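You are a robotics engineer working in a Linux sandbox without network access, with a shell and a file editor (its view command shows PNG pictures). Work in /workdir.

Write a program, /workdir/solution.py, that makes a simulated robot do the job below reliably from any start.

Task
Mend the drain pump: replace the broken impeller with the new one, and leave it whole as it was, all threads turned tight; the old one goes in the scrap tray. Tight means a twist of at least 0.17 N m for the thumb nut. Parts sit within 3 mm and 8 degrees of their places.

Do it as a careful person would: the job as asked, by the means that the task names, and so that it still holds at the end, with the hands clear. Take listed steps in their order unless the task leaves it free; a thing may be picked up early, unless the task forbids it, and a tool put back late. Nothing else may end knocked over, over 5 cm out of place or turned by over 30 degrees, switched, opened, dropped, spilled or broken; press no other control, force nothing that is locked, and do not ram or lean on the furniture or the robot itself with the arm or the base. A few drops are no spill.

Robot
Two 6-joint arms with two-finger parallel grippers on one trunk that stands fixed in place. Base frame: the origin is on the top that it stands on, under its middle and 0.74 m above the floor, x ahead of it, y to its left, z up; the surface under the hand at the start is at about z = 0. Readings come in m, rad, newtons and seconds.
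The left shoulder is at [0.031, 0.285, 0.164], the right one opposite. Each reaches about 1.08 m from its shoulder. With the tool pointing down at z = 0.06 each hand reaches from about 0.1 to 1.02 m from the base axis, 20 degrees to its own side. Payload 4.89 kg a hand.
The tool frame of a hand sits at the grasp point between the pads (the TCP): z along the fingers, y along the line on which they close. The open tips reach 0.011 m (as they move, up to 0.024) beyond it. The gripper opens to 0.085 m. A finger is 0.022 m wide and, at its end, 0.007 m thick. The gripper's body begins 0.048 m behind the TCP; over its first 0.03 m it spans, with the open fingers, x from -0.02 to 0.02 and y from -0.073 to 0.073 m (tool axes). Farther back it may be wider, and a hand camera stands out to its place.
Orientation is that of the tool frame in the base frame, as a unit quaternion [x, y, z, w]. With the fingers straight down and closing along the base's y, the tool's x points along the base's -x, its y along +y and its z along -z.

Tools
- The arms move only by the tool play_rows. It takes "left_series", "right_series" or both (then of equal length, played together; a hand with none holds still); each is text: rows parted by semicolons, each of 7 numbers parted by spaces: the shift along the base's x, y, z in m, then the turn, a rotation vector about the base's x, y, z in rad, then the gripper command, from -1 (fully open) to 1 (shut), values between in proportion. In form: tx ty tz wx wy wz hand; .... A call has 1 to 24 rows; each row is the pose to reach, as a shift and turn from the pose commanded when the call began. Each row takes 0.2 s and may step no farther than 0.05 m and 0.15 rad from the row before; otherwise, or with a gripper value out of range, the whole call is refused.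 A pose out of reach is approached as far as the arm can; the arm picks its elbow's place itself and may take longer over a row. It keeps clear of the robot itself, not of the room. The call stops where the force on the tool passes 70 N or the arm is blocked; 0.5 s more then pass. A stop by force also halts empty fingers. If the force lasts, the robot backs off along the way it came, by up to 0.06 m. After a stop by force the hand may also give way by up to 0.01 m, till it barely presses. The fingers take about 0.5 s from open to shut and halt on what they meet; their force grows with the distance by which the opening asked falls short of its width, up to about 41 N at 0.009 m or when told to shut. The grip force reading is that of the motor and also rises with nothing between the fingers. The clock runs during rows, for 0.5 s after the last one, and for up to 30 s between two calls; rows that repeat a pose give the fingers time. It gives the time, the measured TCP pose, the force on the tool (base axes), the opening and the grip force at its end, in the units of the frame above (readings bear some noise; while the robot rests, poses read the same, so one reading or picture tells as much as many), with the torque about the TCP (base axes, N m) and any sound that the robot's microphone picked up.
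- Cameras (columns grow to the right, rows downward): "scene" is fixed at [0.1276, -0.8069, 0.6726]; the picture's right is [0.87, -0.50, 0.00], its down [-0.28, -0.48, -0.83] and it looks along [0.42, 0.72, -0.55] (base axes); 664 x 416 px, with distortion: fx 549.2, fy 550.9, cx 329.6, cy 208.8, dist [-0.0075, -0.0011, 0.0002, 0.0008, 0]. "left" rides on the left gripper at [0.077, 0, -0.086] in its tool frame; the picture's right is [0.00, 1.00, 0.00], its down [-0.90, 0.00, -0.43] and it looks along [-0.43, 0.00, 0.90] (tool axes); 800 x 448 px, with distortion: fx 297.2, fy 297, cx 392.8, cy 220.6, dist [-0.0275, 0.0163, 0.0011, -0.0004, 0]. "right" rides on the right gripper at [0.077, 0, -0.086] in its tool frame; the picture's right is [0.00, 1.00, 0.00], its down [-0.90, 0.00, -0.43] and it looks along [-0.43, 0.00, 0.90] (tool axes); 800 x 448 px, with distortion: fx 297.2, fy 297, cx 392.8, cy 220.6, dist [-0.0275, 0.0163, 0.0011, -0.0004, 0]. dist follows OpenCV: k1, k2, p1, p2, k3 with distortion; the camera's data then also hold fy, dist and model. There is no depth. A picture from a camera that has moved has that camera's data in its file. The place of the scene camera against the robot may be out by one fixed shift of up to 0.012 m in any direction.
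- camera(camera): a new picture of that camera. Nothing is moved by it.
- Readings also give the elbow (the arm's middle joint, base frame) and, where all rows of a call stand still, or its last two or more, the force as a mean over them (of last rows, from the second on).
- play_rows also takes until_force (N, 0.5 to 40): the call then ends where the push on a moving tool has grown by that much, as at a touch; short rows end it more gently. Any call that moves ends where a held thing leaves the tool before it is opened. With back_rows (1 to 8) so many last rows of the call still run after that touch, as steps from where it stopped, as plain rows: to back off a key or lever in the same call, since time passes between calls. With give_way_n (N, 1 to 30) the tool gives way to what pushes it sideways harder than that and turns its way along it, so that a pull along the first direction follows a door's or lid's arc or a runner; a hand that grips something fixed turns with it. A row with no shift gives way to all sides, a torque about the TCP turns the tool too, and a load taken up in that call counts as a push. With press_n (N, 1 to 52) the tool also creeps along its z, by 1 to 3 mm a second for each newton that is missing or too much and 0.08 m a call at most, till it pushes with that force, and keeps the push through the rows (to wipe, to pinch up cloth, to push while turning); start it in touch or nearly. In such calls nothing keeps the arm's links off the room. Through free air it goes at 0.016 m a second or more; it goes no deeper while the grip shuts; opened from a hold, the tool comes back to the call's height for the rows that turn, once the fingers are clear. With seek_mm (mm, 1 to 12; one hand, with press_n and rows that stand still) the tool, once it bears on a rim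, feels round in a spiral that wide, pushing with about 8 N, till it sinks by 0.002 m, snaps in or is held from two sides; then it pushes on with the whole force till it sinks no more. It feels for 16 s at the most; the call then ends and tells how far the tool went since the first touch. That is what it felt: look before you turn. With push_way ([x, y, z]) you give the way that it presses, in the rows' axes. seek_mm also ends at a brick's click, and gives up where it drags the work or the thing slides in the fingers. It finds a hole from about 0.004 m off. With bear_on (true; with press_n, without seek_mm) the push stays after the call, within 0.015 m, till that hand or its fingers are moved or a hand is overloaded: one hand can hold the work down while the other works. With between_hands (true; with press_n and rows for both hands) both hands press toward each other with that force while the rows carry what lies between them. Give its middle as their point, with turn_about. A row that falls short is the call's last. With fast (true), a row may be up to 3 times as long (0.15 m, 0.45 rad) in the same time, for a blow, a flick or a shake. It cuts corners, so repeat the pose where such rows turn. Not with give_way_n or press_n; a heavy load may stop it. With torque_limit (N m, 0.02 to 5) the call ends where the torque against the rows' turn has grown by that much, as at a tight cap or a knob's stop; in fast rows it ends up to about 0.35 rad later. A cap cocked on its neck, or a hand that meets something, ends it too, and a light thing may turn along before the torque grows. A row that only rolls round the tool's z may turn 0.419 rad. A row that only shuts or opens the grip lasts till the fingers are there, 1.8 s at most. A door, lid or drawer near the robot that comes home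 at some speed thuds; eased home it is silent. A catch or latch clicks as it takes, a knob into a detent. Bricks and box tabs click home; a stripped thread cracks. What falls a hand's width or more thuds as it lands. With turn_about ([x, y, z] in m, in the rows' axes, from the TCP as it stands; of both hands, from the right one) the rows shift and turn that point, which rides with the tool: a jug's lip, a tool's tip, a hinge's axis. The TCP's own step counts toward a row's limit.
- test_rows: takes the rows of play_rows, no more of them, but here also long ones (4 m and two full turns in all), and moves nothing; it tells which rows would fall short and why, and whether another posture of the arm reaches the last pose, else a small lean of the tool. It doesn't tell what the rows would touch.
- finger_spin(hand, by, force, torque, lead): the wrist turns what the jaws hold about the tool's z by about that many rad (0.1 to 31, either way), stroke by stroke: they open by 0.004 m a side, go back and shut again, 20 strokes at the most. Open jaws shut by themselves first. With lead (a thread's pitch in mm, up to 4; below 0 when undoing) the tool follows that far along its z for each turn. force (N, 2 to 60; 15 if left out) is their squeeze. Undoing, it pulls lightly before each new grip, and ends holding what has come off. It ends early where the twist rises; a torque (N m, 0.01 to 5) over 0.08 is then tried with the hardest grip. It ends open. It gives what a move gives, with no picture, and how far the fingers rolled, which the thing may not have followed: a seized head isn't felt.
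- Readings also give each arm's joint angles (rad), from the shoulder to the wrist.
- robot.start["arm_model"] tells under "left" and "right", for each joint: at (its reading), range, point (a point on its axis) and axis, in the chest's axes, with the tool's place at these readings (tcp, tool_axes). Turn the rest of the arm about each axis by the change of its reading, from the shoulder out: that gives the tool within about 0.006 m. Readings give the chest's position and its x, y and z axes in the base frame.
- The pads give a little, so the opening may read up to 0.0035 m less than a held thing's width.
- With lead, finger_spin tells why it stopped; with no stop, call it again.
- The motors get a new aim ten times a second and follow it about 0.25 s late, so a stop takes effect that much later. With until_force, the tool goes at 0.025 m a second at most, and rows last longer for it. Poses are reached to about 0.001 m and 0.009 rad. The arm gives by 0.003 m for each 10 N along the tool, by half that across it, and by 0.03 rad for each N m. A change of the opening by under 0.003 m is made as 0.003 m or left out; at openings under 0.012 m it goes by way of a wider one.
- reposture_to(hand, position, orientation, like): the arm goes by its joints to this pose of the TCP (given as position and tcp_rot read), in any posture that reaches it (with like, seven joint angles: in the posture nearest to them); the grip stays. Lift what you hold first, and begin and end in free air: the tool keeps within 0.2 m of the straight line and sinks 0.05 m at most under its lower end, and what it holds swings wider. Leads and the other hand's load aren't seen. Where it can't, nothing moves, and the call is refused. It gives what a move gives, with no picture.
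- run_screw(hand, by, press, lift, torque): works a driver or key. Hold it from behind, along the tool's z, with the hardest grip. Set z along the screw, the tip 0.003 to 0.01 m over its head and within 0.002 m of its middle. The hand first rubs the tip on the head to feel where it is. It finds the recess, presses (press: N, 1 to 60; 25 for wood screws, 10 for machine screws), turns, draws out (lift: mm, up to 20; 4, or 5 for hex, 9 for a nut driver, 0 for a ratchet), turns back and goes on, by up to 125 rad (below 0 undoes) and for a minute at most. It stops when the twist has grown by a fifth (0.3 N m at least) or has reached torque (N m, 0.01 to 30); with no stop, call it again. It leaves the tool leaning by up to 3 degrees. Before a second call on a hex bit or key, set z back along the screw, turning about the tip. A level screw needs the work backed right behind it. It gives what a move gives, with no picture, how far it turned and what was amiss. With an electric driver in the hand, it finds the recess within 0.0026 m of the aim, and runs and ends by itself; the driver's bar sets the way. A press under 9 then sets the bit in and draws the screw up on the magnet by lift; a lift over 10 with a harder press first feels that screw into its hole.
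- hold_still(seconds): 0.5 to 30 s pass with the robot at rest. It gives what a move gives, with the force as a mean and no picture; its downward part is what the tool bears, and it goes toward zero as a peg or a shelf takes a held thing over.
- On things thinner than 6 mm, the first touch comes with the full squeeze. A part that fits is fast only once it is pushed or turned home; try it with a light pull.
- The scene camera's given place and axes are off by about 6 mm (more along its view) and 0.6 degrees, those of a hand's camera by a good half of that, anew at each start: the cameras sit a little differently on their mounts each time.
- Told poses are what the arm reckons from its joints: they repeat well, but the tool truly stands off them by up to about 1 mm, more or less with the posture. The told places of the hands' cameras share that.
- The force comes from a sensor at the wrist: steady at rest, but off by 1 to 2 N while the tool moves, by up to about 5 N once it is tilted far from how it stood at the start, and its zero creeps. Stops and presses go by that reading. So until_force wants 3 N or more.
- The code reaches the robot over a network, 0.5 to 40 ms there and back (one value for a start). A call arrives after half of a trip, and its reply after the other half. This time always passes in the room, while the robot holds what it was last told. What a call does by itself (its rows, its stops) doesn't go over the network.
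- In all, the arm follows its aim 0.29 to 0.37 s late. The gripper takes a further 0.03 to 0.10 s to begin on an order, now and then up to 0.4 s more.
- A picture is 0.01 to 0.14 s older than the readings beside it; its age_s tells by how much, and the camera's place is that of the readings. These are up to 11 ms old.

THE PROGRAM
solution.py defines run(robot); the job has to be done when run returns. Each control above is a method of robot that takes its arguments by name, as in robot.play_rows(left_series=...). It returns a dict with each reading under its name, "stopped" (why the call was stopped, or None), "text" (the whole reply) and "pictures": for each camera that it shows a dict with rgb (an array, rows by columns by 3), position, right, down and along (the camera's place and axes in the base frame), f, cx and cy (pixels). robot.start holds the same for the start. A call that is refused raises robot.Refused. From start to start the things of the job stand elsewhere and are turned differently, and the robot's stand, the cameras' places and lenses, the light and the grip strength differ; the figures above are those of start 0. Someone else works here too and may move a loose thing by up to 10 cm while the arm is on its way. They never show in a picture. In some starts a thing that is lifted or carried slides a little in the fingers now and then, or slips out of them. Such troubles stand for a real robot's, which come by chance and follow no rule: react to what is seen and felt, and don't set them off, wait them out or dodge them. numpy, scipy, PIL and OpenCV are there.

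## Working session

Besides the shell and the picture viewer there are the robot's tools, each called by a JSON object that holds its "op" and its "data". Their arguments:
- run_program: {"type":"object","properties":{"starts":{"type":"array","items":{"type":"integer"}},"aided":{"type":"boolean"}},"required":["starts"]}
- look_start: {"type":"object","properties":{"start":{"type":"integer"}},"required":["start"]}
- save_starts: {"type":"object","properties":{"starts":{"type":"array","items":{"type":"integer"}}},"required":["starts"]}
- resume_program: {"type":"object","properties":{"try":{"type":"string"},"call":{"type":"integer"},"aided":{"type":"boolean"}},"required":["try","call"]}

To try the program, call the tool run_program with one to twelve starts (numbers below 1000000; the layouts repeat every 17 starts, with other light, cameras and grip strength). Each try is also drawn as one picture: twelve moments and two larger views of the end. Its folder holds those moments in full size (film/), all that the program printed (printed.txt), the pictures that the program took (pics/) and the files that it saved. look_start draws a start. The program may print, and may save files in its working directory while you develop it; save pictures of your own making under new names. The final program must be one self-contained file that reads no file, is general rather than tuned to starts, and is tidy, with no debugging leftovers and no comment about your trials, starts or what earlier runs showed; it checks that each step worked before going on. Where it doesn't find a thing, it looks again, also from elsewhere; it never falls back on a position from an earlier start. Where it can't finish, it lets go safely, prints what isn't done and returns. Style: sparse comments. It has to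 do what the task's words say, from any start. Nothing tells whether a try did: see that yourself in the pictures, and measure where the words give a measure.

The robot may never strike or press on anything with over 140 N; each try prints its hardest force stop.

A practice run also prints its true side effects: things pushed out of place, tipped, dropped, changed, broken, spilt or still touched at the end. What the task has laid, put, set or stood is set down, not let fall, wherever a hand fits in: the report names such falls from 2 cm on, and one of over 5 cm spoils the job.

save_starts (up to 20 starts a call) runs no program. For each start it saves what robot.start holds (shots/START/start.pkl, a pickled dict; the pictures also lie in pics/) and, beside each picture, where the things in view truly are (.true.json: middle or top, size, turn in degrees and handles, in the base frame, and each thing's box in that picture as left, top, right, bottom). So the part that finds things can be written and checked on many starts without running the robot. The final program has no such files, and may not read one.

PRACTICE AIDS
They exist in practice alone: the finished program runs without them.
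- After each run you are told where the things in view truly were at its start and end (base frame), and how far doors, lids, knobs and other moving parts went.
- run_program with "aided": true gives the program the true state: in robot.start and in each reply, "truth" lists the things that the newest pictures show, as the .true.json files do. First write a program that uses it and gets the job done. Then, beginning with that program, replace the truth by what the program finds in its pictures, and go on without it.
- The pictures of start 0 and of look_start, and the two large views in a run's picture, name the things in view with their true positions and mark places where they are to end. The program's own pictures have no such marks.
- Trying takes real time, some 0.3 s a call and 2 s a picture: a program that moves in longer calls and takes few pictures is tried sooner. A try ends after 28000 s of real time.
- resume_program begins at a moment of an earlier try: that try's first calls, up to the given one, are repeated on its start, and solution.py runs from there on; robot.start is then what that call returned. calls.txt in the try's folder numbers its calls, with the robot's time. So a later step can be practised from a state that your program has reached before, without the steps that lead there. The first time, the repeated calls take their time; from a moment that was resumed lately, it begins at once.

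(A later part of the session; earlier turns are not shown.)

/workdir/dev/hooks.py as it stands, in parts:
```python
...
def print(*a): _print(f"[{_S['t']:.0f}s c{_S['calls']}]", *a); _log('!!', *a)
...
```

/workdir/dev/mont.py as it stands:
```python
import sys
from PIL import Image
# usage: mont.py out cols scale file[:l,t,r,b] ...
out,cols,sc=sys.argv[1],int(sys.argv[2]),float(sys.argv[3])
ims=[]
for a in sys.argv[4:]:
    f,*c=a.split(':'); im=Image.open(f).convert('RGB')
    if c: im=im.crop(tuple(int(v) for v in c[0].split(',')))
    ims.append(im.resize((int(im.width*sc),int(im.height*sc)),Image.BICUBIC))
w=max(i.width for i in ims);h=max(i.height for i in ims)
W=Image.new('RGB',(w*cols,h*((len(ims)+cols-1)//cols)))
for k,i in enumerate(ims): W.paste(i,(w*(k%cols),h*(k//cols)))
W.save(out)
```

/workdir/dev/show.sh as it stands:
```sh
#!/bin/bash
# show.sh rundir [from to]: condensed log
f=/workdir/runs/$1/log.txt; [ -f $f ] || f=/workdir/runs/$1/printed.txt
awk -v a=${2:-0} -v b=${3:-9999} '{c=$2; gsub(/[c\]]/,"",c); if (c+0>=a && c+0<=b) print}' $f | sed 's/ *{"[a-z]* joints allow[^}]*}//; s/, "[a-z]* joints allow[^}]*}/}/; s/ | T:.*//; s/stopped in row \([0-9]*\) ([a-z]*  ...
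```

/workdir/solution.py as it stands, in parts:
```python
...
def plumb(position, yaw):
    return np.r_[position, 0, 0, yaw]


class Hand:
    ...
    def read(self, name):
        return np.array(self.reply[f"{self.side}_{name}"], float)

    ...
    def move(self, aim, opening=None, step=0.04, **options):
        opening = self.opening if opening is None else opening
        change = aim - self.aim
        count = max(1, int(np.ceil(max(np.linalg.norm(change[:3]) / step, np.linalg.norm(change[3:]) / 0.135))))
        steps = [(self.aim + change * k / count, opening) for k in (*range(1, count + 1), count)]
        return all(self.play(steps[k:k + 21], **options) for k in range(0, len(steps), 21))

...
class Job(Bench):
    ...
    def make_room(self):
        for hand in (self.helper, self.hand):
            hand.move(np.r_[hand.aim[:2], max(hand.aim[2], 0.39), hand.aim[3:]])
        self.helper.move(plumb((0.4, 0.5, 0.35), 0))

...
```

```bash
cd /workdir && dev/show.sh 016_start5 330 440 | grep -E '~|>' | sed 's/to \[[^]]*\] //' | cut -c1-150 | grep -v "n=[2-9] .*gap 3[34]" | head -120
```

```text
[619s c330] > tighten left thumb nut
[619s c330]  > grasp left thumb nut
[624s c332]   ~r n=15  [0.0 0.0 0.4] err [-0.0 -0.3 0.4] [0.1 0.2 -0.0] F[0.1 0.6 -0.9] Mz -0.02 gap 34.1
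[624s c333]   = measure_pump  -> True sup [0.67] [395.8 -71.0 8.6] yaw 0.2 tilt 0.0 housing[-0.1 -1.1 -0.0]0.0 clamp p[-0.1 -0.8 -0.0]0.8 right t[0.0 
[624s c333]   = sits left thumb nut -> True sup [0.73] [395.6 -15.0 108.6] yaw 0.2 tilt 0.0
[626s c336]   = measure_pump  -> True sup [0.66] [396.1 -71.0 8.6] yaw 0.2 tilt 0.0 housing[-0.2 -1.0 -0.0]0.1 clamp p[-0.1 -0.9 -0.0]0.9 right t[0.0 
[626s c336]   = sits left thumb nut -> True sup [0.64] [395.9 -15.0 108.6] yaw 0.2 tilt 0.0
[630s c339]   ~r n=2  [0.0 0.0 0.2] err [0.2 0.6 -0.2] [-0.1 -0.3 -0.0] F[-0.6 0.2 0.7] Mz -0.01 gap 24.8
[634s c340]  ~r n=13  [0.0 0.0 185.9] err [0.4 0.6 -0.3] [-0.2 -0.2 -0.1] F[0.4 0.1 0.8] Mz 0.02 gap 24.8
[635s c341]  ~r n=1  [0.0 0.0 180.2] err [0.4 0.5 -0.3] [-0.2 -0.2 0.0] F[-0.7 -0.7 1.0] Mz 0.03 gap 24.8
[636s c342]  ~r n=1  [0.0 0.0 167.3] err [0.4 0.2 -0.2] [-0.2 -0.3 -0.0] F[-0.2 -0.8 0.2] Mz 0.03 gap 24.8
[637s c343]  ~r n=1  [0.0 0.0 154.4] err [0.1 -0.1 -0.4] [-0.2 -0.2 -0.2] F[-1.6 -1.9 0.2] Mz 0.02 gap 24.8
[638s c344]  ~r n=1  [0.0 0.0 140.1] err [-0.0 -0.4 -0.5] [-0.2 -0.2 0.1] F[-2.2 -4.0 0.4] Mz 0.02 gap 24.8
[638s c345]  ~r n=1  [0.0 0.0 125.8] err [-0.2 -0.5 -0.4] [-0.2 -0.2 -0.3] F[-2.0 -4.2 0.2] Mz 0.03 gap 24.8
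[639s c346]  ~r n=1  [0.0 0.0 112.9] err [-0.4 -0.5 -0.5] [-0.1 -0.2 -0.2] F[-1.8 -3.6 0.5] Mz 0.05 gap 24.8
[640s c347]  ~r n=1  [0.0 0.0 102.9] err [-0.8 -0.6 -0.4] [-0.1 -0.1 -0.3] F[-3.1 -3.3 0.8] Mz 0.05 gap 24.8
[641s c348]  ~r n=1  [0.0 0.0 92.8] err [-1.0 -0.6 -0.3] [-0.1 -0.1 -0.2] F[-2.9 -3.2 0.7] Mz 0.05 gap 24.8
[642s c349]  ~r n=1  [0.0 0.0 82.8] err [-1.1 -0.5 -0.4] [0.0 0.0 0.1] F[-3.2 -3.4 0.6] Mz 0.04 gap 24.8
[643s c350]  ~r n=1  [0.0 0.0 71.3] err [-1.1 -0.3 -0.3] [0.1 0.1 0.0] F[-4.9 -1.6 1.0] Mz 0.06 gap 24.8
[644s c351]  ~r n=1  [0.0 0.0 62.7] err [-1.3 -0.2 -0.3] [0.0 0.3 0.2] F[-4.5 -1.3 1.9] Mz 0.07 gap 24.8
[645s c352]  ~r n=1  [0.0 0.0 55.6] err [-1.3 0.0 -0.5] [0.0 0.3 0.1] F[-4.4 -1.3 0.4] Mz 0.08 gap 24.8
[646s c353]  ~r n=1  [0.0 0.0 49.9] err [-1.5 0.1 -0.5] [0.0 0.1 0.1] F[-4.7 -0.4 0.6] Mz 0.07 gap 24.8
[646s c354]  ~r n=1  [0.0 0.0 42.7] err [-1.7 0.3 -0.6] [-0.2 0.2 -0.1] F[-5.2 -2.2 0.8] Mz 0.07 gap 24.8
[647s c355]  ~r n=1  [0.0 0.0 35.5] err [-1.8 0.5 -0.6] [-0.2 0.2 0.1] F[-5.8 -1.7 1.1] Mz 0.1 gap 24.8
[648s c356]  ~r n=1  [0.0 0.0 32.1] err [-1.3 0.5 -0.4] [-0.1 0.4 -0.0] F[-5.8 0.6 1.9] Mz 0.11 gap 24.8
[649s c357]  ~r n=1  [0.0 0.0 28.6] err [-1.4 0.7 -0.3] [-0.1 0.4 0.2] F[-4.8 0.3 2.1] Mz 0.1 gap 24.8
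[650s c358]  ~r n=1  [0.0 0.0 25.2] err [-1.3 0.7 -0.2] [-0.1 0.4 0.1] F[-4.6 0.1 0.2] Mz 0.1 gap 24.8
[651s c359]  ~r n=1  [0.0 0.0 21.8] err [-1.3 0.8 -0.1] [-0.0 0.4 0.2] F[-5.9 0.6 2.0] Mz 0.11 gap 24.8
[652s c360]  ~r n=1  [0.0 0.0 18.3] err [-1.4 0.9 -0.2] [-0.1 0.4 0.2] F[-4.3 0.1 -0.3] Mz 0.1 gap 24.8
[653s c361]  ~r n=1  [0.0 0.0 14.9] err [-1.7 1.0 -0.3] [-0.2 0.1 0.2] F[-4.7 3.0 0.9] Mz 0.1 gap 24.8
[654s c362]  ~r n=1  [0.0 0.0 11.5] err [-1.5 1.0 -0.2] [-0.2 0.3 0.0] F[-4.3 3.1 0.5] Mz 0.11 gap 24.8
[654s c363]  ~r n=1  [0.0 0.0 8.0] err [-1.6 1.0 -0.3] [-0.2 0.2 0.1] F[-4.7 2.4 1.1] Mz 0.13 gap 24.8
[656s c364] > tighten right thumb nut
[656s c364]  > grasp right thumb nut
[659s c367]   = measure_pump  -> True sup [0.68] [395.7 -70.1 8.6] yaw 0.0 tilt 0.0 housing[-0.5 -1.1 -0.0]-0.5 clamp p[-0.6 -1.2 -0.0]0.8 right t[0.0
[659s c367]   = sits right thumb nut -> True sup [0.67] [395.7 -126.1 108.6] yaw 0.0 tilt 0.0
[661s c370]   = measure_pump  -> True sup [0.67] [395.6 -69.9 8.6] yaw 0.1 tilt 0.0 housing[-0.5 -1.1 -0.0]-0.5 clamp p[-0.6 -1.3 -0.0]0.9 right t[0.0
[661s c370]   = sits right thumb nut -> True sup [0.59] [395.7 -125.9 108.6] yaw 0.1 tilt 0.0
[665s c373]   ~r n=2  [0.0 0.0 0.0] err [-0.1 0.1 0.4] [-0.2 0.1 -0.0] F[-1.1 -1.4 0.5] Mz 0.01 gap 24.4
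[669s c374]  ~r n=13  [0.0 0.0 174.0] err [-0.3 -0.1 0.3] [0.1 -0.2 -0.2] F[-0.9 -1.9 0.1] Mz 0.0 gap 24.8
[670s c375]  ~r n=1  [0.0 0.0 168.3] err [-0.1 -0.2 0.1] [0.1 -0.2 0.1] F[0.4 -0.4 0.0] Mz 0.03 gap 24.8
[671s c376]  ~r n=1  [0.0 0.0 147.5] err [-0.2 -0.5 0.2] [0.1 -0.2 -0.0] F[-1.8 -3.9 0.8] Mz 0.07 gap 24.8
[672s c377]  ~r n=1  [0.0 0.0 132.5] err [-0.3 -0.7 0.1] [0.1 -0.2 -0.0] F[-2.8 -3.5 0.3] Mz 0.07 gap 24.8
[673s c378]  ~r n=1  [0.0 0.0 117.4] err [-0.4 -0.8 0.1] [0.1 -0.1 -0.1] F[-1.3 -3.7 1.1] Mz 0.07 gap 24.8
[674s c379]  ~r n=1  [0.0 0.0 102.4] err [-0.6 -0.8 -0.0] [0.1 -0.1 -0.0] F[-1.4 -3.3 1.1] Mz 0.09 gap 24.8
[674s c380]  ~r n=1  [0.0 0.0 90.2] err [-0.8 -0.8 0.0] [0.2 -0.0 -0.1] F[-1.5 -3.8 0.8] Mz 0.11 gap 24.8
[675s c381]  ~r n=1  [0.0 0.0 80.9] err [-0.8 -0.8 0.1] [0.2 0.0 0.0] F[-4.1 -2.3 1.5] Mz 0.14 gap 24.8
[676s c382]  ~r n=1  [0.0 0.0 75.9] err [-0.9 -0.8 0.1] [0.3 0.0 -0.1] F[-4.5 -1.4 2.0] Mz 0.16 gap 24.8
[677s c383]  ~r n=1  [0.0 0.0 72.5] err [-0.8 -0.8 0.1] [0.3 0.0 0.1] F[-5.4 -1.0 1.0] Mz 0.15 gap 24.8
[678s c384]  ~r n=1  [0.0 0.0 68.9] err [-1.1 -0.8 0.1] [0.2 -0.1 0.1] F[-4.2 -0.7 1.9] Mz 0.15 gap 24.8
[679s c385]  ~r n=1  [0.0 0.0 65.3] err [-1.0 -0.8 0.1] [0.4 -0.1 0.1] F[-3.9 -0.8 1.1] Mz 0.16 gap 24.8
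[680s c386]  ~r n=1  [0.0 0.0 61.9] err [-1.0 -0.7 0.1] [0.2 0.1 -0.2] F[-4.6 -1.1 1.7] Mz 0.18 gap 24.8
[682s c387] > tighten left thumb nut
[682s c387]  > grasp left thumb nut
[685s c390]   = measure_pump  -> True sup [0.63] [396.2 -70.7 8.6] yaw -0.1 tilt 0.0 housing[-0.8 -0.8 -0.0]-0.7 clamp p[-1.2 -0.8 -0.0]-0.1 right t[0
[685s c390]   = sits left thumb nut -> True sup [0.57] [396.3 -14.7 108.6] yaw -0.1 tilt 0.0
[688s c393]   = measure_pump  -> True sup [0.63] [396.4 -71.1 8.6] yaw -0.1 tilt 0.0 housing[-0.8 -0.6 -0.0]-0.7 clamp p[-1.2 -0.4 -0.0]-0.0 right t[0
[688s c393]   = sits left thumb nut -> False sup [0.36] [396.5 -15.1 108.6] yaw -0.1 tilt 0.0
[689s c395]   = measure_pump  -> True sup [0.66] [395.9 -70.7 8.6] yaw 0.0 tilt 0.0 housing[-0.7 -0.8 -0.0]-0.6 clamp p[-1.2 -0.8 -0.0]-0.0 right t[0.
[689s c395]   = sits left thumb nut -> True sup [0.69] [395.8 -14.7 108.6] yaw 0.0 tilt 0.0
[692s c398]   = measure_pump  -> True sup [0.63] [395.7 -70.8 8.6] yaw 0.1 tilt 0.0 housing[-0.6 -0.7 -0.0]-0.6 clamp p[-0.9 -0.6 -0.0]0.1 right t[0.0
[692s c398]   = sits left thumb nut -> True sup [0.48] [395.6 -14.8 108.6] yaw 0.1 tilt 0.0
[696s c401]   ~r n=2  [0.0 0.0 0.0] err [-0.4 0.4 0.7] [0.3 -0.3 -0.5] F[-0.2 4.2 0.0] Mz 0.03 gap 24.8
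[700s c402]  ~r n=13  [0.0 0.0 185.8] err [0.3 0.6 0.3] [-0.1 -0.1 -0.1] F[-0.2 2.9 2.0] Mz 0.0 gap 24.8
[701s c403]  ~r n=1  [0.0 0.0 180.1] err [0.2 0.5 0.3] [-0.1 0.0 0.3] F[1.9 2.5 0.6] Mz 0.24 gap 24.8
[702s c404]  ~r n=1  [0.0 0.0 176.7] err [0.1 0.5 0.3] [-0.1 -0.0 0.5] F[1.7 2.3 0.4] Mz 0.28 gap 24.8
[703s c405] > tighten right thumb nut
[703s c405]  > grasp right thumb nut
[709s c407]   ~r n=21  [0.0 0.0 15.5] err [-0.1 -0.5 0.3] [0.3 -0.3 -0.3] F[0.1 0.7 0.3] Mz -0.01 gap 33.5
[710s c409]   = measure_pump  -> True sup [0.66] [395.2 -70.7 8.6] yaw -0.1 tilt 0.0 housing[-0.8 -1.0 -0.0]-0.9 clamp p[-1.2 -1.0 -0.0]-0.1 right t[0
[710s c409]   = sits right thumb nut -> True sup [0.72] [395.2 -126.7 108.6] yaw -0.1 tilt 0.0
[713s c412]   = measure_pump  -> True sup [0.66] [395.6 -70.4 8.6] yaw 0.0 tilt 0.0 housing[-0.8 -1.0 -0.0]-1.0 clamp p[-1.2 -1.2 -0.0]0.1 right t[0.0
[713s c412]   = sits right thumb nut -> True sup [0.61] [395.6 -126.4 108.6] yaw 0.0 tilt 0.0
[717s c415]   ~r n=2  [0.0 0.0 -0.1] err [-0.1 0.2 -0.3] [-0.2 0.0 0.2] F[-1.3 -2.7 1.7] Mz 0.0 gap 24.8
[721s c416]  ~r n=13  [0.0 0.0 173.9] err [-0.0 -0.2 -0.4] [-0.5 0.1 0.3] F[-0.9 -2.3 0.2] Mz 0.01 gap 24.8
[722s c417]  ~r n=1  [0.0 0.0 168.2] err [0.1 -0.2 -0.5] [-0.2 0.1 0.7] F[0.8 -1.0 0.4] Mz 0.16 gap 24.8
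[723s c418]  ~r n=1  [0.0 0.0 153.9] err [0.4 -0.5 -0.8] [0.2 0.2 0.6] F[-2.5 -5.0 0.1] Mz 0.21 gap 24.4
[724s c419]  ~r n=1  [0.0 0.0 146.7] err [0.1 -0.7 -0.8] [-0.0 0.1 0.7] F[-1.5 -3.4 0.7] Mz 0.23 gap 24.1
[724s c420]  ~r n=1  [0.0 0.0 142.4] err [-0.1 -0.7 -0.8] [0.1 0.1 0.5] F[-2.1 -2.6 0.4] Mz 0.22 gap 24.1
[725s c421]  ~r n=1  [0.0 0.0 136.7] err [-0.2 -0.8 -0.9] [-0.0 0.1 0.8] F[-1.0 -3.6 -0.3] Mz 0.23 gap 24.1
[726s c422]  ~r n=1  [0.0 0.0 132.4] err [-0.5 -0.4 -1.1] [-0.0 0.1 0.7] F[-2.3 -3.9 -0.1] Mz 0.23 gap 24.1
[727s c423]  ~r n=1  [0.0 0.0 128.1] err [-0.6 -0.4 -1.1] [0.0 0.3 0.8] F[-2.3 -4.6 0.1] Mz 0.26 gap 24.1
[729s c424] > tighten left thumb nut
[729s c424]  > grasp left thumb nut
[734s c426]   ~r n=18  [0.0 0.0 0.0] err [-0.0 0.3 -0.1] [-0.3 0.0 0.3] F[0.0 0.6 -0.2] Mz -0.01 gap 34.1
[734s c427]   = measure_pump  -> True sup [0.65] [395.5 -70.4 8.6] yaw -0.3 tilt 0.0 housing[-0.7 -1.1 -0.0]-1.1 clamp p[-1.2 -0.9 -0.0]-0.3 right t[0
[734s c427]   = sits left thumb nut -> True sup [0.64] [395.8 -14.4 108.6] yaw -0.3 tilt 0.0
[737s c430]   = measure_pump  -> True sup [0.62] [395.7 -70.7 8.6] yaw -0.4 tilt 0.0 housing[-0.7 -0.9 -0.0]-1.0 clamp p[-1.4 -0.7 -0.0]-0.2 right t[0
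[737s c430]   = sits left thumb nut -> True sup [0.51] [396.1 -14.7 108.6] yaw -0.4 tilt 0.0
[741s c433]   ~r n=2  [0.0 0.0 -0.3] err [-0.1 0.7 0.8] [0.2 0.1 0.1] F[-0.3 2.4 2.4] Mz -0.03 gap 24.8
[745s c434]  ~r n=13  [0.0 0.0 185.7] err [0.3 0.7 -0.1] [-0.3 0.0 0.3] F[-0.1 3.5 0.3] Mz 0.0 gap 24.4
[746s c435]  ~r n=1  [0.0 0.0 180.0] err [0.2 0.6 -0.1] [-0.2 0.2 0.8] F[1.9 2.0 0.9] Mz 0.38 gap 24.4
[747s c436] > inspect 
[752s c438]  ~r n=13  [0.0 0.0 89.6] err [0.3 0.2 -0.2] [0.1 -0.1 0.4] F[-0.2 0.5 0.7] Mz 0.0 gap 34.1
[755s c440]  ~r n=13  [0.0 0.0 -0.4] err [0.3 0.2 -0.0] [0.0 -0.1 -0.1] F[0.4 -0.1 -0.1] Mz -0.01 gap 34.1
```

```bash
cd /workdir && ls runs/016_start4/film | head -20 | tr '\n' ' '; python dev/mont.py /tmp/m.png 2 1 runs/016_start4/v001.png runs/016_start5/v024.png runs/016_start4/v019.png runs/016_start5/v048.png; dev/show.sh 016_start4 | tail -22 | cut -c1-330
```

```text
00_0s.png 01_20s.png 02_38s.png 03_66s.png 04_90s.png 05_113s.png 06_133s.png 07_158s.png 08_191s.png 09_242s.png 10_284s.png 11_316s.png [301s c159] > park housing
[302s c160]  ~r n=4  to [302.5 270.2 208.1] [-0.5 -0.1 1.4] err [0.1 -0.5 0.5] [-0.1 0.0 0.0] F[-0.4 1.0 -1.5] Mz 0.01 gap 32.0
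[303s c161]  ~r n=2  to [302.9 269.4 208.1] [-0.3 0.1 1.4] err [-0.1 -0.4 0.2] [0.1 0.2 0.0] F[-0.7 0.7 -1.4] Mz 0.02 gap 32.0
[303s c162]  LOOK v030
[303s c162]  = follow_slide housing -> False sup [0.63, 0.63, 0.45, 0.45, 0.63, 0.22, 0.24, 0.63, 0.62] in hand [-0.0 -0.8 64.6] [-0.3 -0.1 1.3]
[303s c162]  > set_down housing
[305s c163]   ~r n=4  to [302.9 269.4 97.8] [-0.3 0.1 1.4] err [0.1 -0.5 17.7] [-0.0 0.2 0.0] F[-0.3 0.4 -0.7] Mz 0.02 gap 32.0 NOT None {'right hand out of reach, approached as far as the arm can': 'row 3 (row 3: the arm would meet the other arm; short by 0.018 m and 0.0 rad)'}
[305s c164]   ~r n=2  to [302.9 269.4 97.8] [-0.3 0.1 1.4] err [0.2 -0.5 17.8] [-0.0 0.2 0.0] F[-0.6 0.0 -0.5] Mz 0.01 gap 32.0 NOT None {'right hand out of reach, approached as far as the arm can': 'row 1 (row 1: the arm would meet the other arm; short by 0.018 m and 0.0 rad)'}
Trying again: the hand did not get there.
Stopped: the housing could not be brought to its place. Not done: take off the plate and the housing; put the broken impeller in the tray; press on the new impeller; put back the housing; put back the plate; screw on the thumb nuts; tighten the thumb nuts; check the whole pump.
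[305s c164] > park housing
[307s c165]  ~r n=4  to [303.1 268.9 208.1] [-0.3 0.3 1.4] err [0.0 0.2 0.6] [0.0 0.0 0.0] F[-0.7 0.3 -1.0] Mz 0.0 gap 32.0
[308s c166]  ~r n=2  to [302.9 269.4 208.1] [-0.3 0.1 1.4] err [0.3 -0.2 0.4] [-0.0 0.2 0.0] F[-1.0 0.5 -0.8] Mz 0.0 gap 32.0
[308s c167]  LOOK v031
[308s c167]  = follow_slide housing -> False sup [0.63, 0.63, 0.45, 0.46, 0.63, 0.24, 0.25, 0.63, 0.59] in hand [-0.0 -0.8 64.6] [-0.3 -0.1 1.3]
[308s c167]  > set_down housing
[310s c168]   ~r n=4  to [302.9 269.4 97.8] [-0.3 0.1 1.4] err [-0.2 0.5 21.5] [-0.2 -0.4 0.0] F[-0.6 0.6 -1.5] Mz 0.01 gap 32.0 NOT None {'right hand out of reach, approached as far as the arm can': 'row 3 (row 3: the arm would meet the other arm; short by 0.021 m and 0.0 rad)'}
[310s c169]   ~r n=2  to [302.9 269.4 97.8] [-0.3 0.1 1.4] err [-0.1 0.5 21.7] [-0.2 -0.2 0.0] F[-0.6 0.4 -1.6] Mz 0.01 gap 32.0 NOT None {'right hand out of reach, approached as far as the arm can': 'row 1 (row 1: the arm would meet the other arm; short by 0.022 m and 0.0 rad)'}
[311s c170] ~r n=21 {'until_force': 5.0} to [302.8 269.9 35.8] [-0.5 -0.1 1.4] err [0.0 0.0 83.7] [0.0 0.0 0.0] F[-0.6 0.6 -1.3] Mz 0.01 gap 32.0 NOT None {'right hand out of reach, approached as far as the arm can': 'row 1 (row 1: the arm would meet the other arm; short by 0.004 m and 0.0 rad)'}
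[312s c171] ~r n=2  to [302.8 269.9 119.5] [-0.5 -0.1 1.4] err [0.0 0.0 0.0] [0.0 0.0 0.0] F[-0.8 0.5 -1.1] Mz 0.02 gap 47.6
[314s c172] ~r n=3  to [302.8 269.9 149.5] [-0.5 -0.1 1.4] err [-0.3 -0.5 -0.4] [-0.0 -0.1 0.0] F[-1.0 0.4 -0.6] Mz 0.02 gap 47.6
[316s c173] ~r n=6  to [302.8 269.9 320.0] [-0.5 -0.1 1.4] err [-0.4 -0.3 0.4] [-0.0 -0.1 -0.0] F[-0.9 0.0 -0.8] Mz 0.01 gap 47.6
```

View /tmp/m.png

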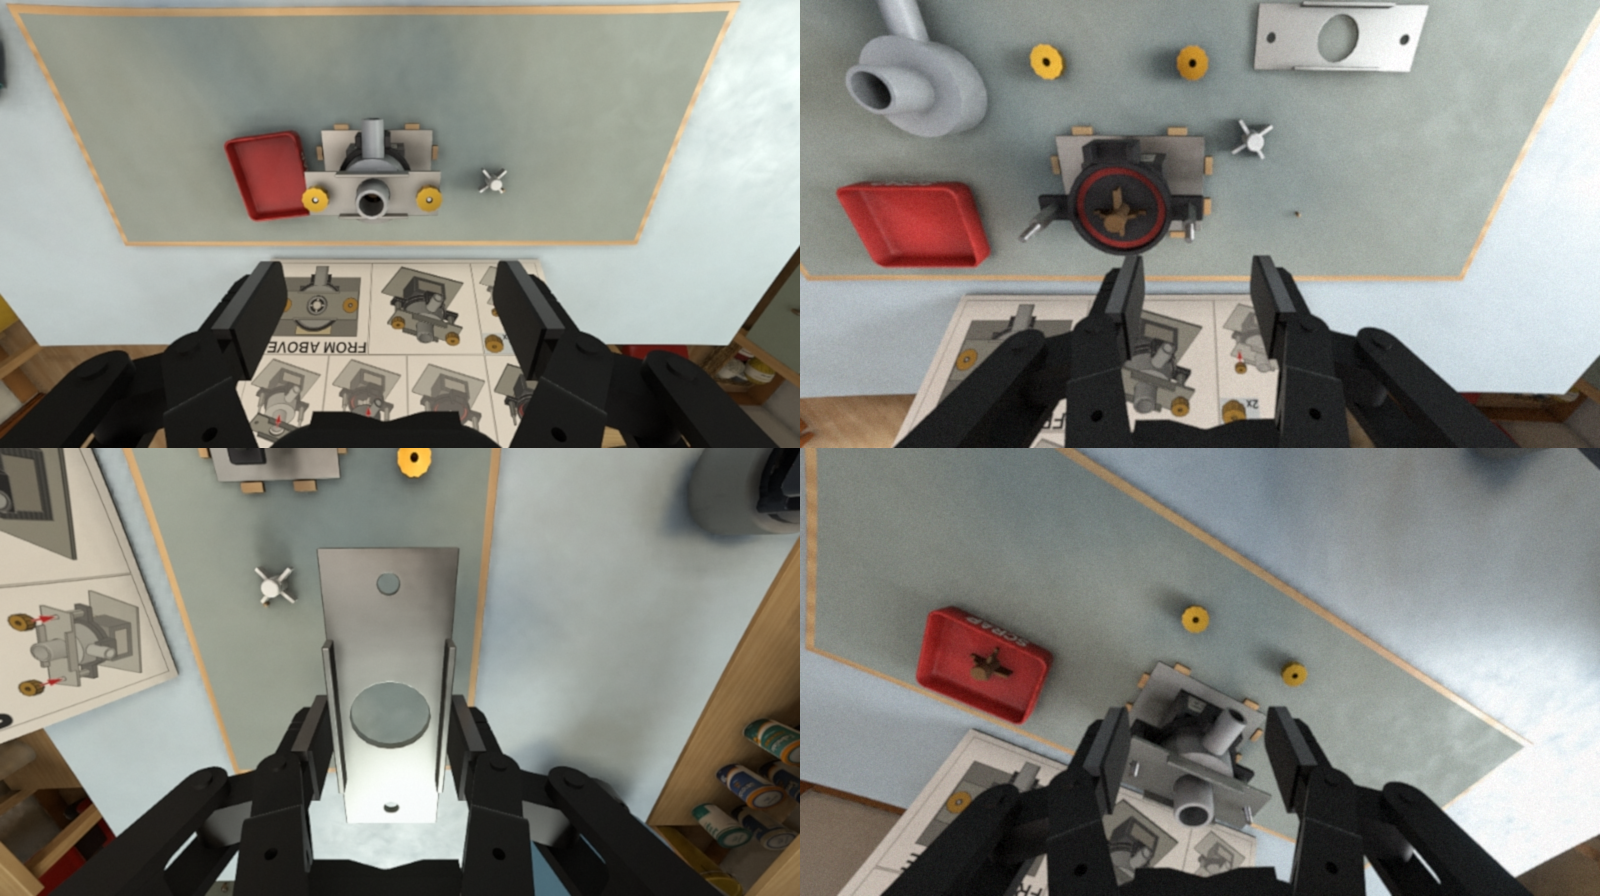

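```bash
cd /workdir && ls shots | tr '\n' ' '; ls shots/3 shots/3/pics; python dev/mont.py /tmp/m.png 3 0.8 $(for s in 1 2 3 4 6 7 9 11 13; do ls shots/$s/pics/*scene.png; done)
```

```text
0 1 10 11 12 13 14 15 16 2 3 4 5 6 7 8 9 shots/3:
pics
start.pkl

shots/3/pics:
000_left.json
000_left.png
000_left.true.json
000_right.json
000_right.png
000_right.true.json
000_scene.json
000_scene.png
000_scene.true.json
```

View /tmp/m.png

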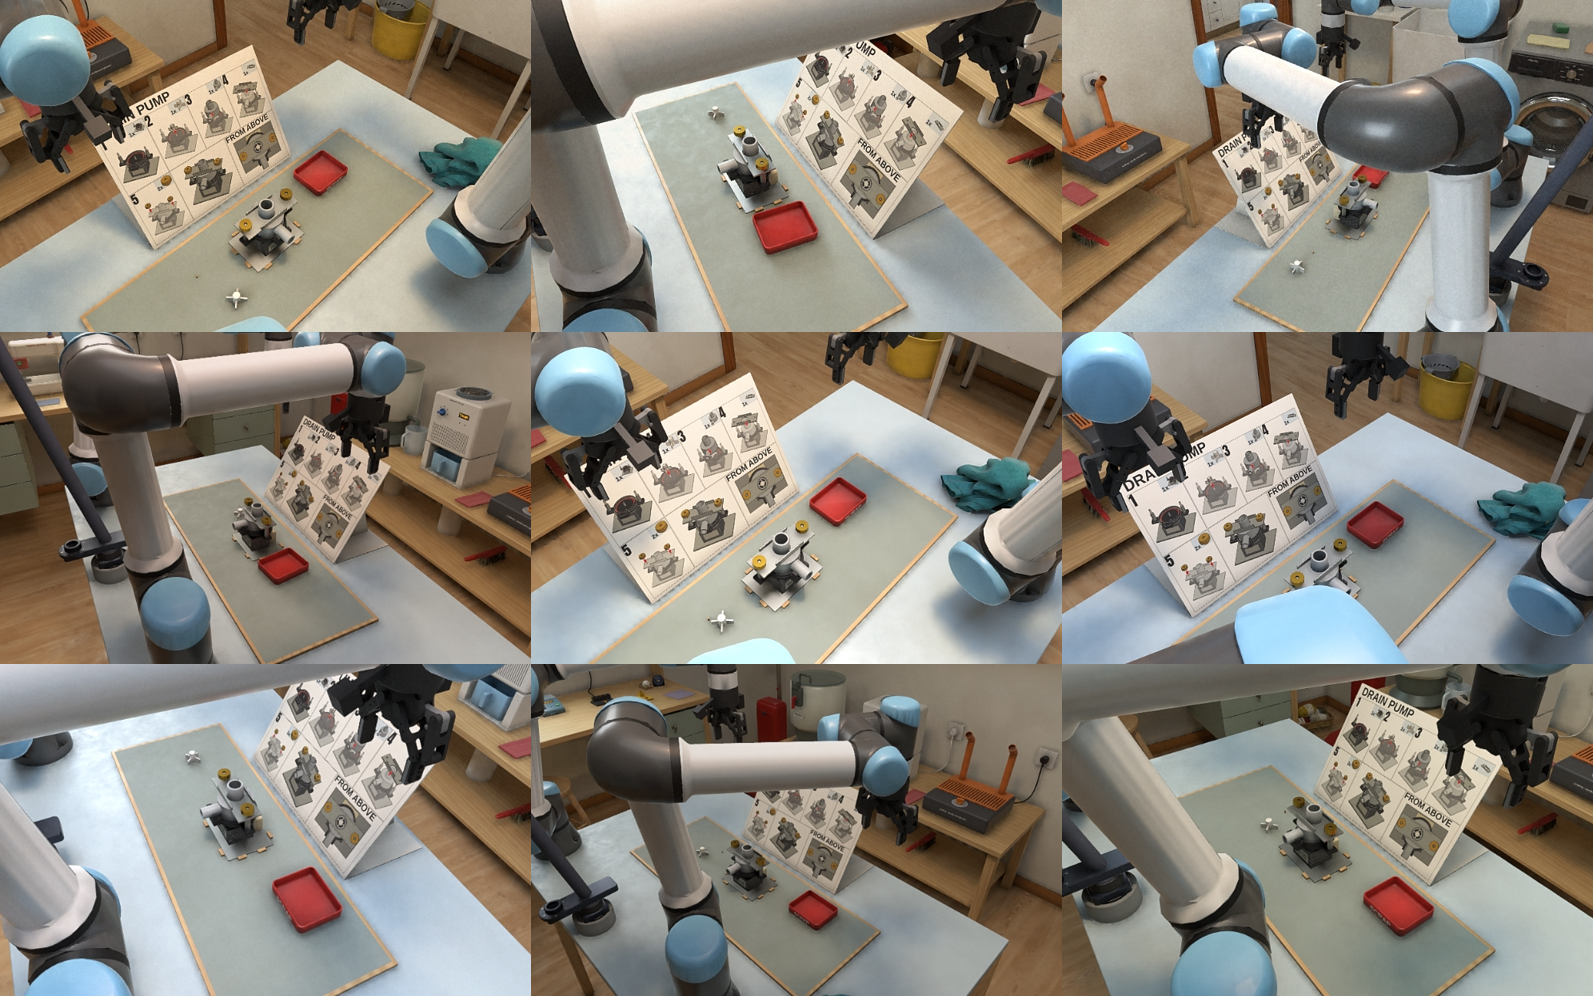

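```bash
cd /workdir && cat src/*.py > solution.py && cat >> solution.py <<'E'


def run(robot):
    job = Job(robot); job.make_room(); hand = job.hand
    hand.move(plumb((0.35, -0.1, 0.25), 0))
    first = True
    for rest in ((0.4, 0.5, 0.35), (0.38, 0.62, 0.35)):
        print('left', rest, job.helper.move(plumb(rest, 0)), job.helper.read('elbow'))
        for yaw in (0, 1.57, -1.4):
            for x in (0.24, 0.28, 0.34, 0.42, 0.49):
                s = ''
                for y in np.arange(-0.46, 0.4, 0.06):
                    d = np.array([x, y, 0.036]) - hand.aim[:3]
                    r = robot.test_rows(right_series=f"{d[0]:.4f} {d[1]:.4f} 0 0 0 {yaw} -1;{d[0]:.4f} {d[1]:.4f} {d[2]:.4f} 0 0 {yaw} -1")
                    t = r['text']
                    c = 'O' if 'other arm' in t else 'S' if 'short' in t and 'short by' in t else '.'
                    if first and c == 'O' or first and x == 0.24 and y < -0.45: print({k: v for k, v in r.items() if k != 'pictures'}); first = c != 'O'
                    s += c
                print(yaw, x, s)
E
```

```text
(no output)
```

{"op": "run_program", "data": {"starts": [4], "aided": true}}

```text
start 4: the program ran to its end; ended at 21 s after 456 calls; force stops 0; side effects: none; picture: runs/017_start4/film.png
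truly, at the start (base frame, m): pump housing middle [0.376, -0.07, 0.104], turned -90.0 degrees; clamp plate middle [0.394, -0.07, 0.111], turned -90.0 degrees; new impeller middle [0.409, 0.082, 0.022], turned 43.0 degrees; thumb nut middle [0.394, -0.014, 0.117], turned -90.0 degrees; thumb nut middle [0.394, -0.126, 0.117], turned -90.0 degrees; scrap tray top [0.402, -0.206, 0.013], turned -173.0 degrees; pump leaflet middle [0.636, -0.033, 0.133], turned -90.0 degrees; scrap tray middle [0.402, -0.206, 0.022], turned -173.0 degrees; pump motor middle [0.391, -0.07, 0.066], turned -90.0 degrees; pump board middle [0.364, -0.07, 0.009], turned -90.0 degrees
truly, at the end (base frame, m): pump housing middle [0.376, -0.07, 0.104], turned -90.0 degrees; clamp plate middle [0.394, -0.07, 0.111], turned -90.0 degrees; new impeller middle [0.409, 0.082, 0.022], turned 43.0 degrees; thumb nut middle [0.394, -0.014, 0.117], turned -90.0 degrees; thumb nut middle [0.394, -0.126, 0.117], turned -90.0 degrees; scrap tray top [0.402, -0.206, 0.013], turned -173.0 degrees; pump motor middle [0.391, -0.07, 0.066], turned -90.0 degrees; pump board middle [0.364, -0.07, 0.009], turned -90.0 degrees; scrap tray middle [0.402, -0.206, 0.022], turned -173.0 degrees; pump leaflet middle [0.636, -0.033, 0.133], turned -90.0 degrees
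 fall short: row 2 (row 2: the arm would meet the other arm; short by 0.092 m and 0.0 rad; another posture of the arm reaches the last pose)', 'right hand would fall short': 'row 2 (row 2: the arm would meet the other arm; short by 0.092 m and 0.0 rad; another posture of the arm reaches the last pose)', 'truth': [{'name': 'pump housing', 'centre': [0.376, -0.07, 0.104], 'size': [0.072, 0.108, 0.066], 'yaw': -90.0, 'tilt': 0, 'foot_top_z': [0.071, 0.137]}, {'name': 'clamp plate', 'centre': [0.394, -0.07, 0.111], 'size': [0.136, 0.048, 0.013], 'yaw': -90.0, 'tilt': 0, 'foot_top_z': [0.105, 0.118]}, {'name': 'new impeller', 'centre': [0.409, 0.082, 0.022], 'size': [0.042, 0.042, 0.026], 'yaw': 43.0, 'tilt': 0, 'foot_top_z': [0.009, 0.035]}, {'name': 'thumb nut', 'centre': [0.394, -0.014, 0.117], 'size': [0.025, 0.025, 0.016], 'yaw': -90.0, 'tilt': 0, 'foot_top_z': [0.109, 0.125]}, {'name': 'thumb nut', 'centre': [0.394, -0.126, 0.117], 'size': [0.025, 0.025, 0.016], 'yaw': -90.0, 'tilt': 0, 'foot_top_z': [0.109, 0.125]}, {'name': 'scrap tray', 'top': [0.402, -0.206, 0.013], 'size': [0.104, 0.084], 'yaw': -173.0}, {'name': 'pump motor', 'centre': [0.391, -0.07, 0.066], 'size': [0.14, 0.106, 0.114], 'yaw': -90.0, 'tilt': 0, 'foot_top_z': [0.009, 0.123]}, {'name': 'pump board', 'centre': [0.364, -0.07, 0.009], 'size': [0.78, 0.3, 0.017], 'yaw': -90.0, 'tilt': 0, 'foot_top_z': [0.0, 0.017]}, {'name': 'scrap tray', 'centre': [0.402, -0.206, 0.022], 'size': [0.11, 0.09, 0.025], 'yaw': -173.0, 'tilt': 0, 'foot_top_z': [0.009, 0.034]}, {'name': 'pump leaflet', 'centre': [0.636, -0.033, 0.133], 'size': [0.42, 0.193, 0.265], 'yaw': -90.0, 'tilt': 0, 'foot_top_z': [0.0, 0.265]}]}
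0 0.24 SSSS.......OOOO
0 0.28 SSS.........OOO
0 0.34 ...............
0 0.42 ..............S
0 0.49 ..............S
1.57 0.24 SSSS........OOO
1.57 0.28 SSS.........OO.
1.57 0.34 ...............
1.57 0.42 ..............S
1.57 0.49 ..............S
-1.4 0.24 SSSS.......OOOO
-1.4 0.28 SSS.........OOO
-1.4 0.34 ...............
-1.4 0.42 ..............S
-1.4 0.49 ..............S
left (0.38, 0.62, 0.35) True [-0.018   0.305   0.5659]
0 0.24 SSSS.......OOOO
0 0.28 SSS.........OOO
0 0.34 .............OO
0 0.42 ..............S
0 0.49 ..............S
1.57 0.24 SSSS........OOO
1.57 0.28 SSS.........OOO
1.57 0.34 ...............
1.57 0.42 ..............S
1.57 0.49 ..............S
-1.4 0.24 SSSS.......OOOO
-1.4 0.28 SSS.........OOO
-1.4 0.34 ...............
-1.4 0.42 ..............S
-1.4 0.49 ..............S
```

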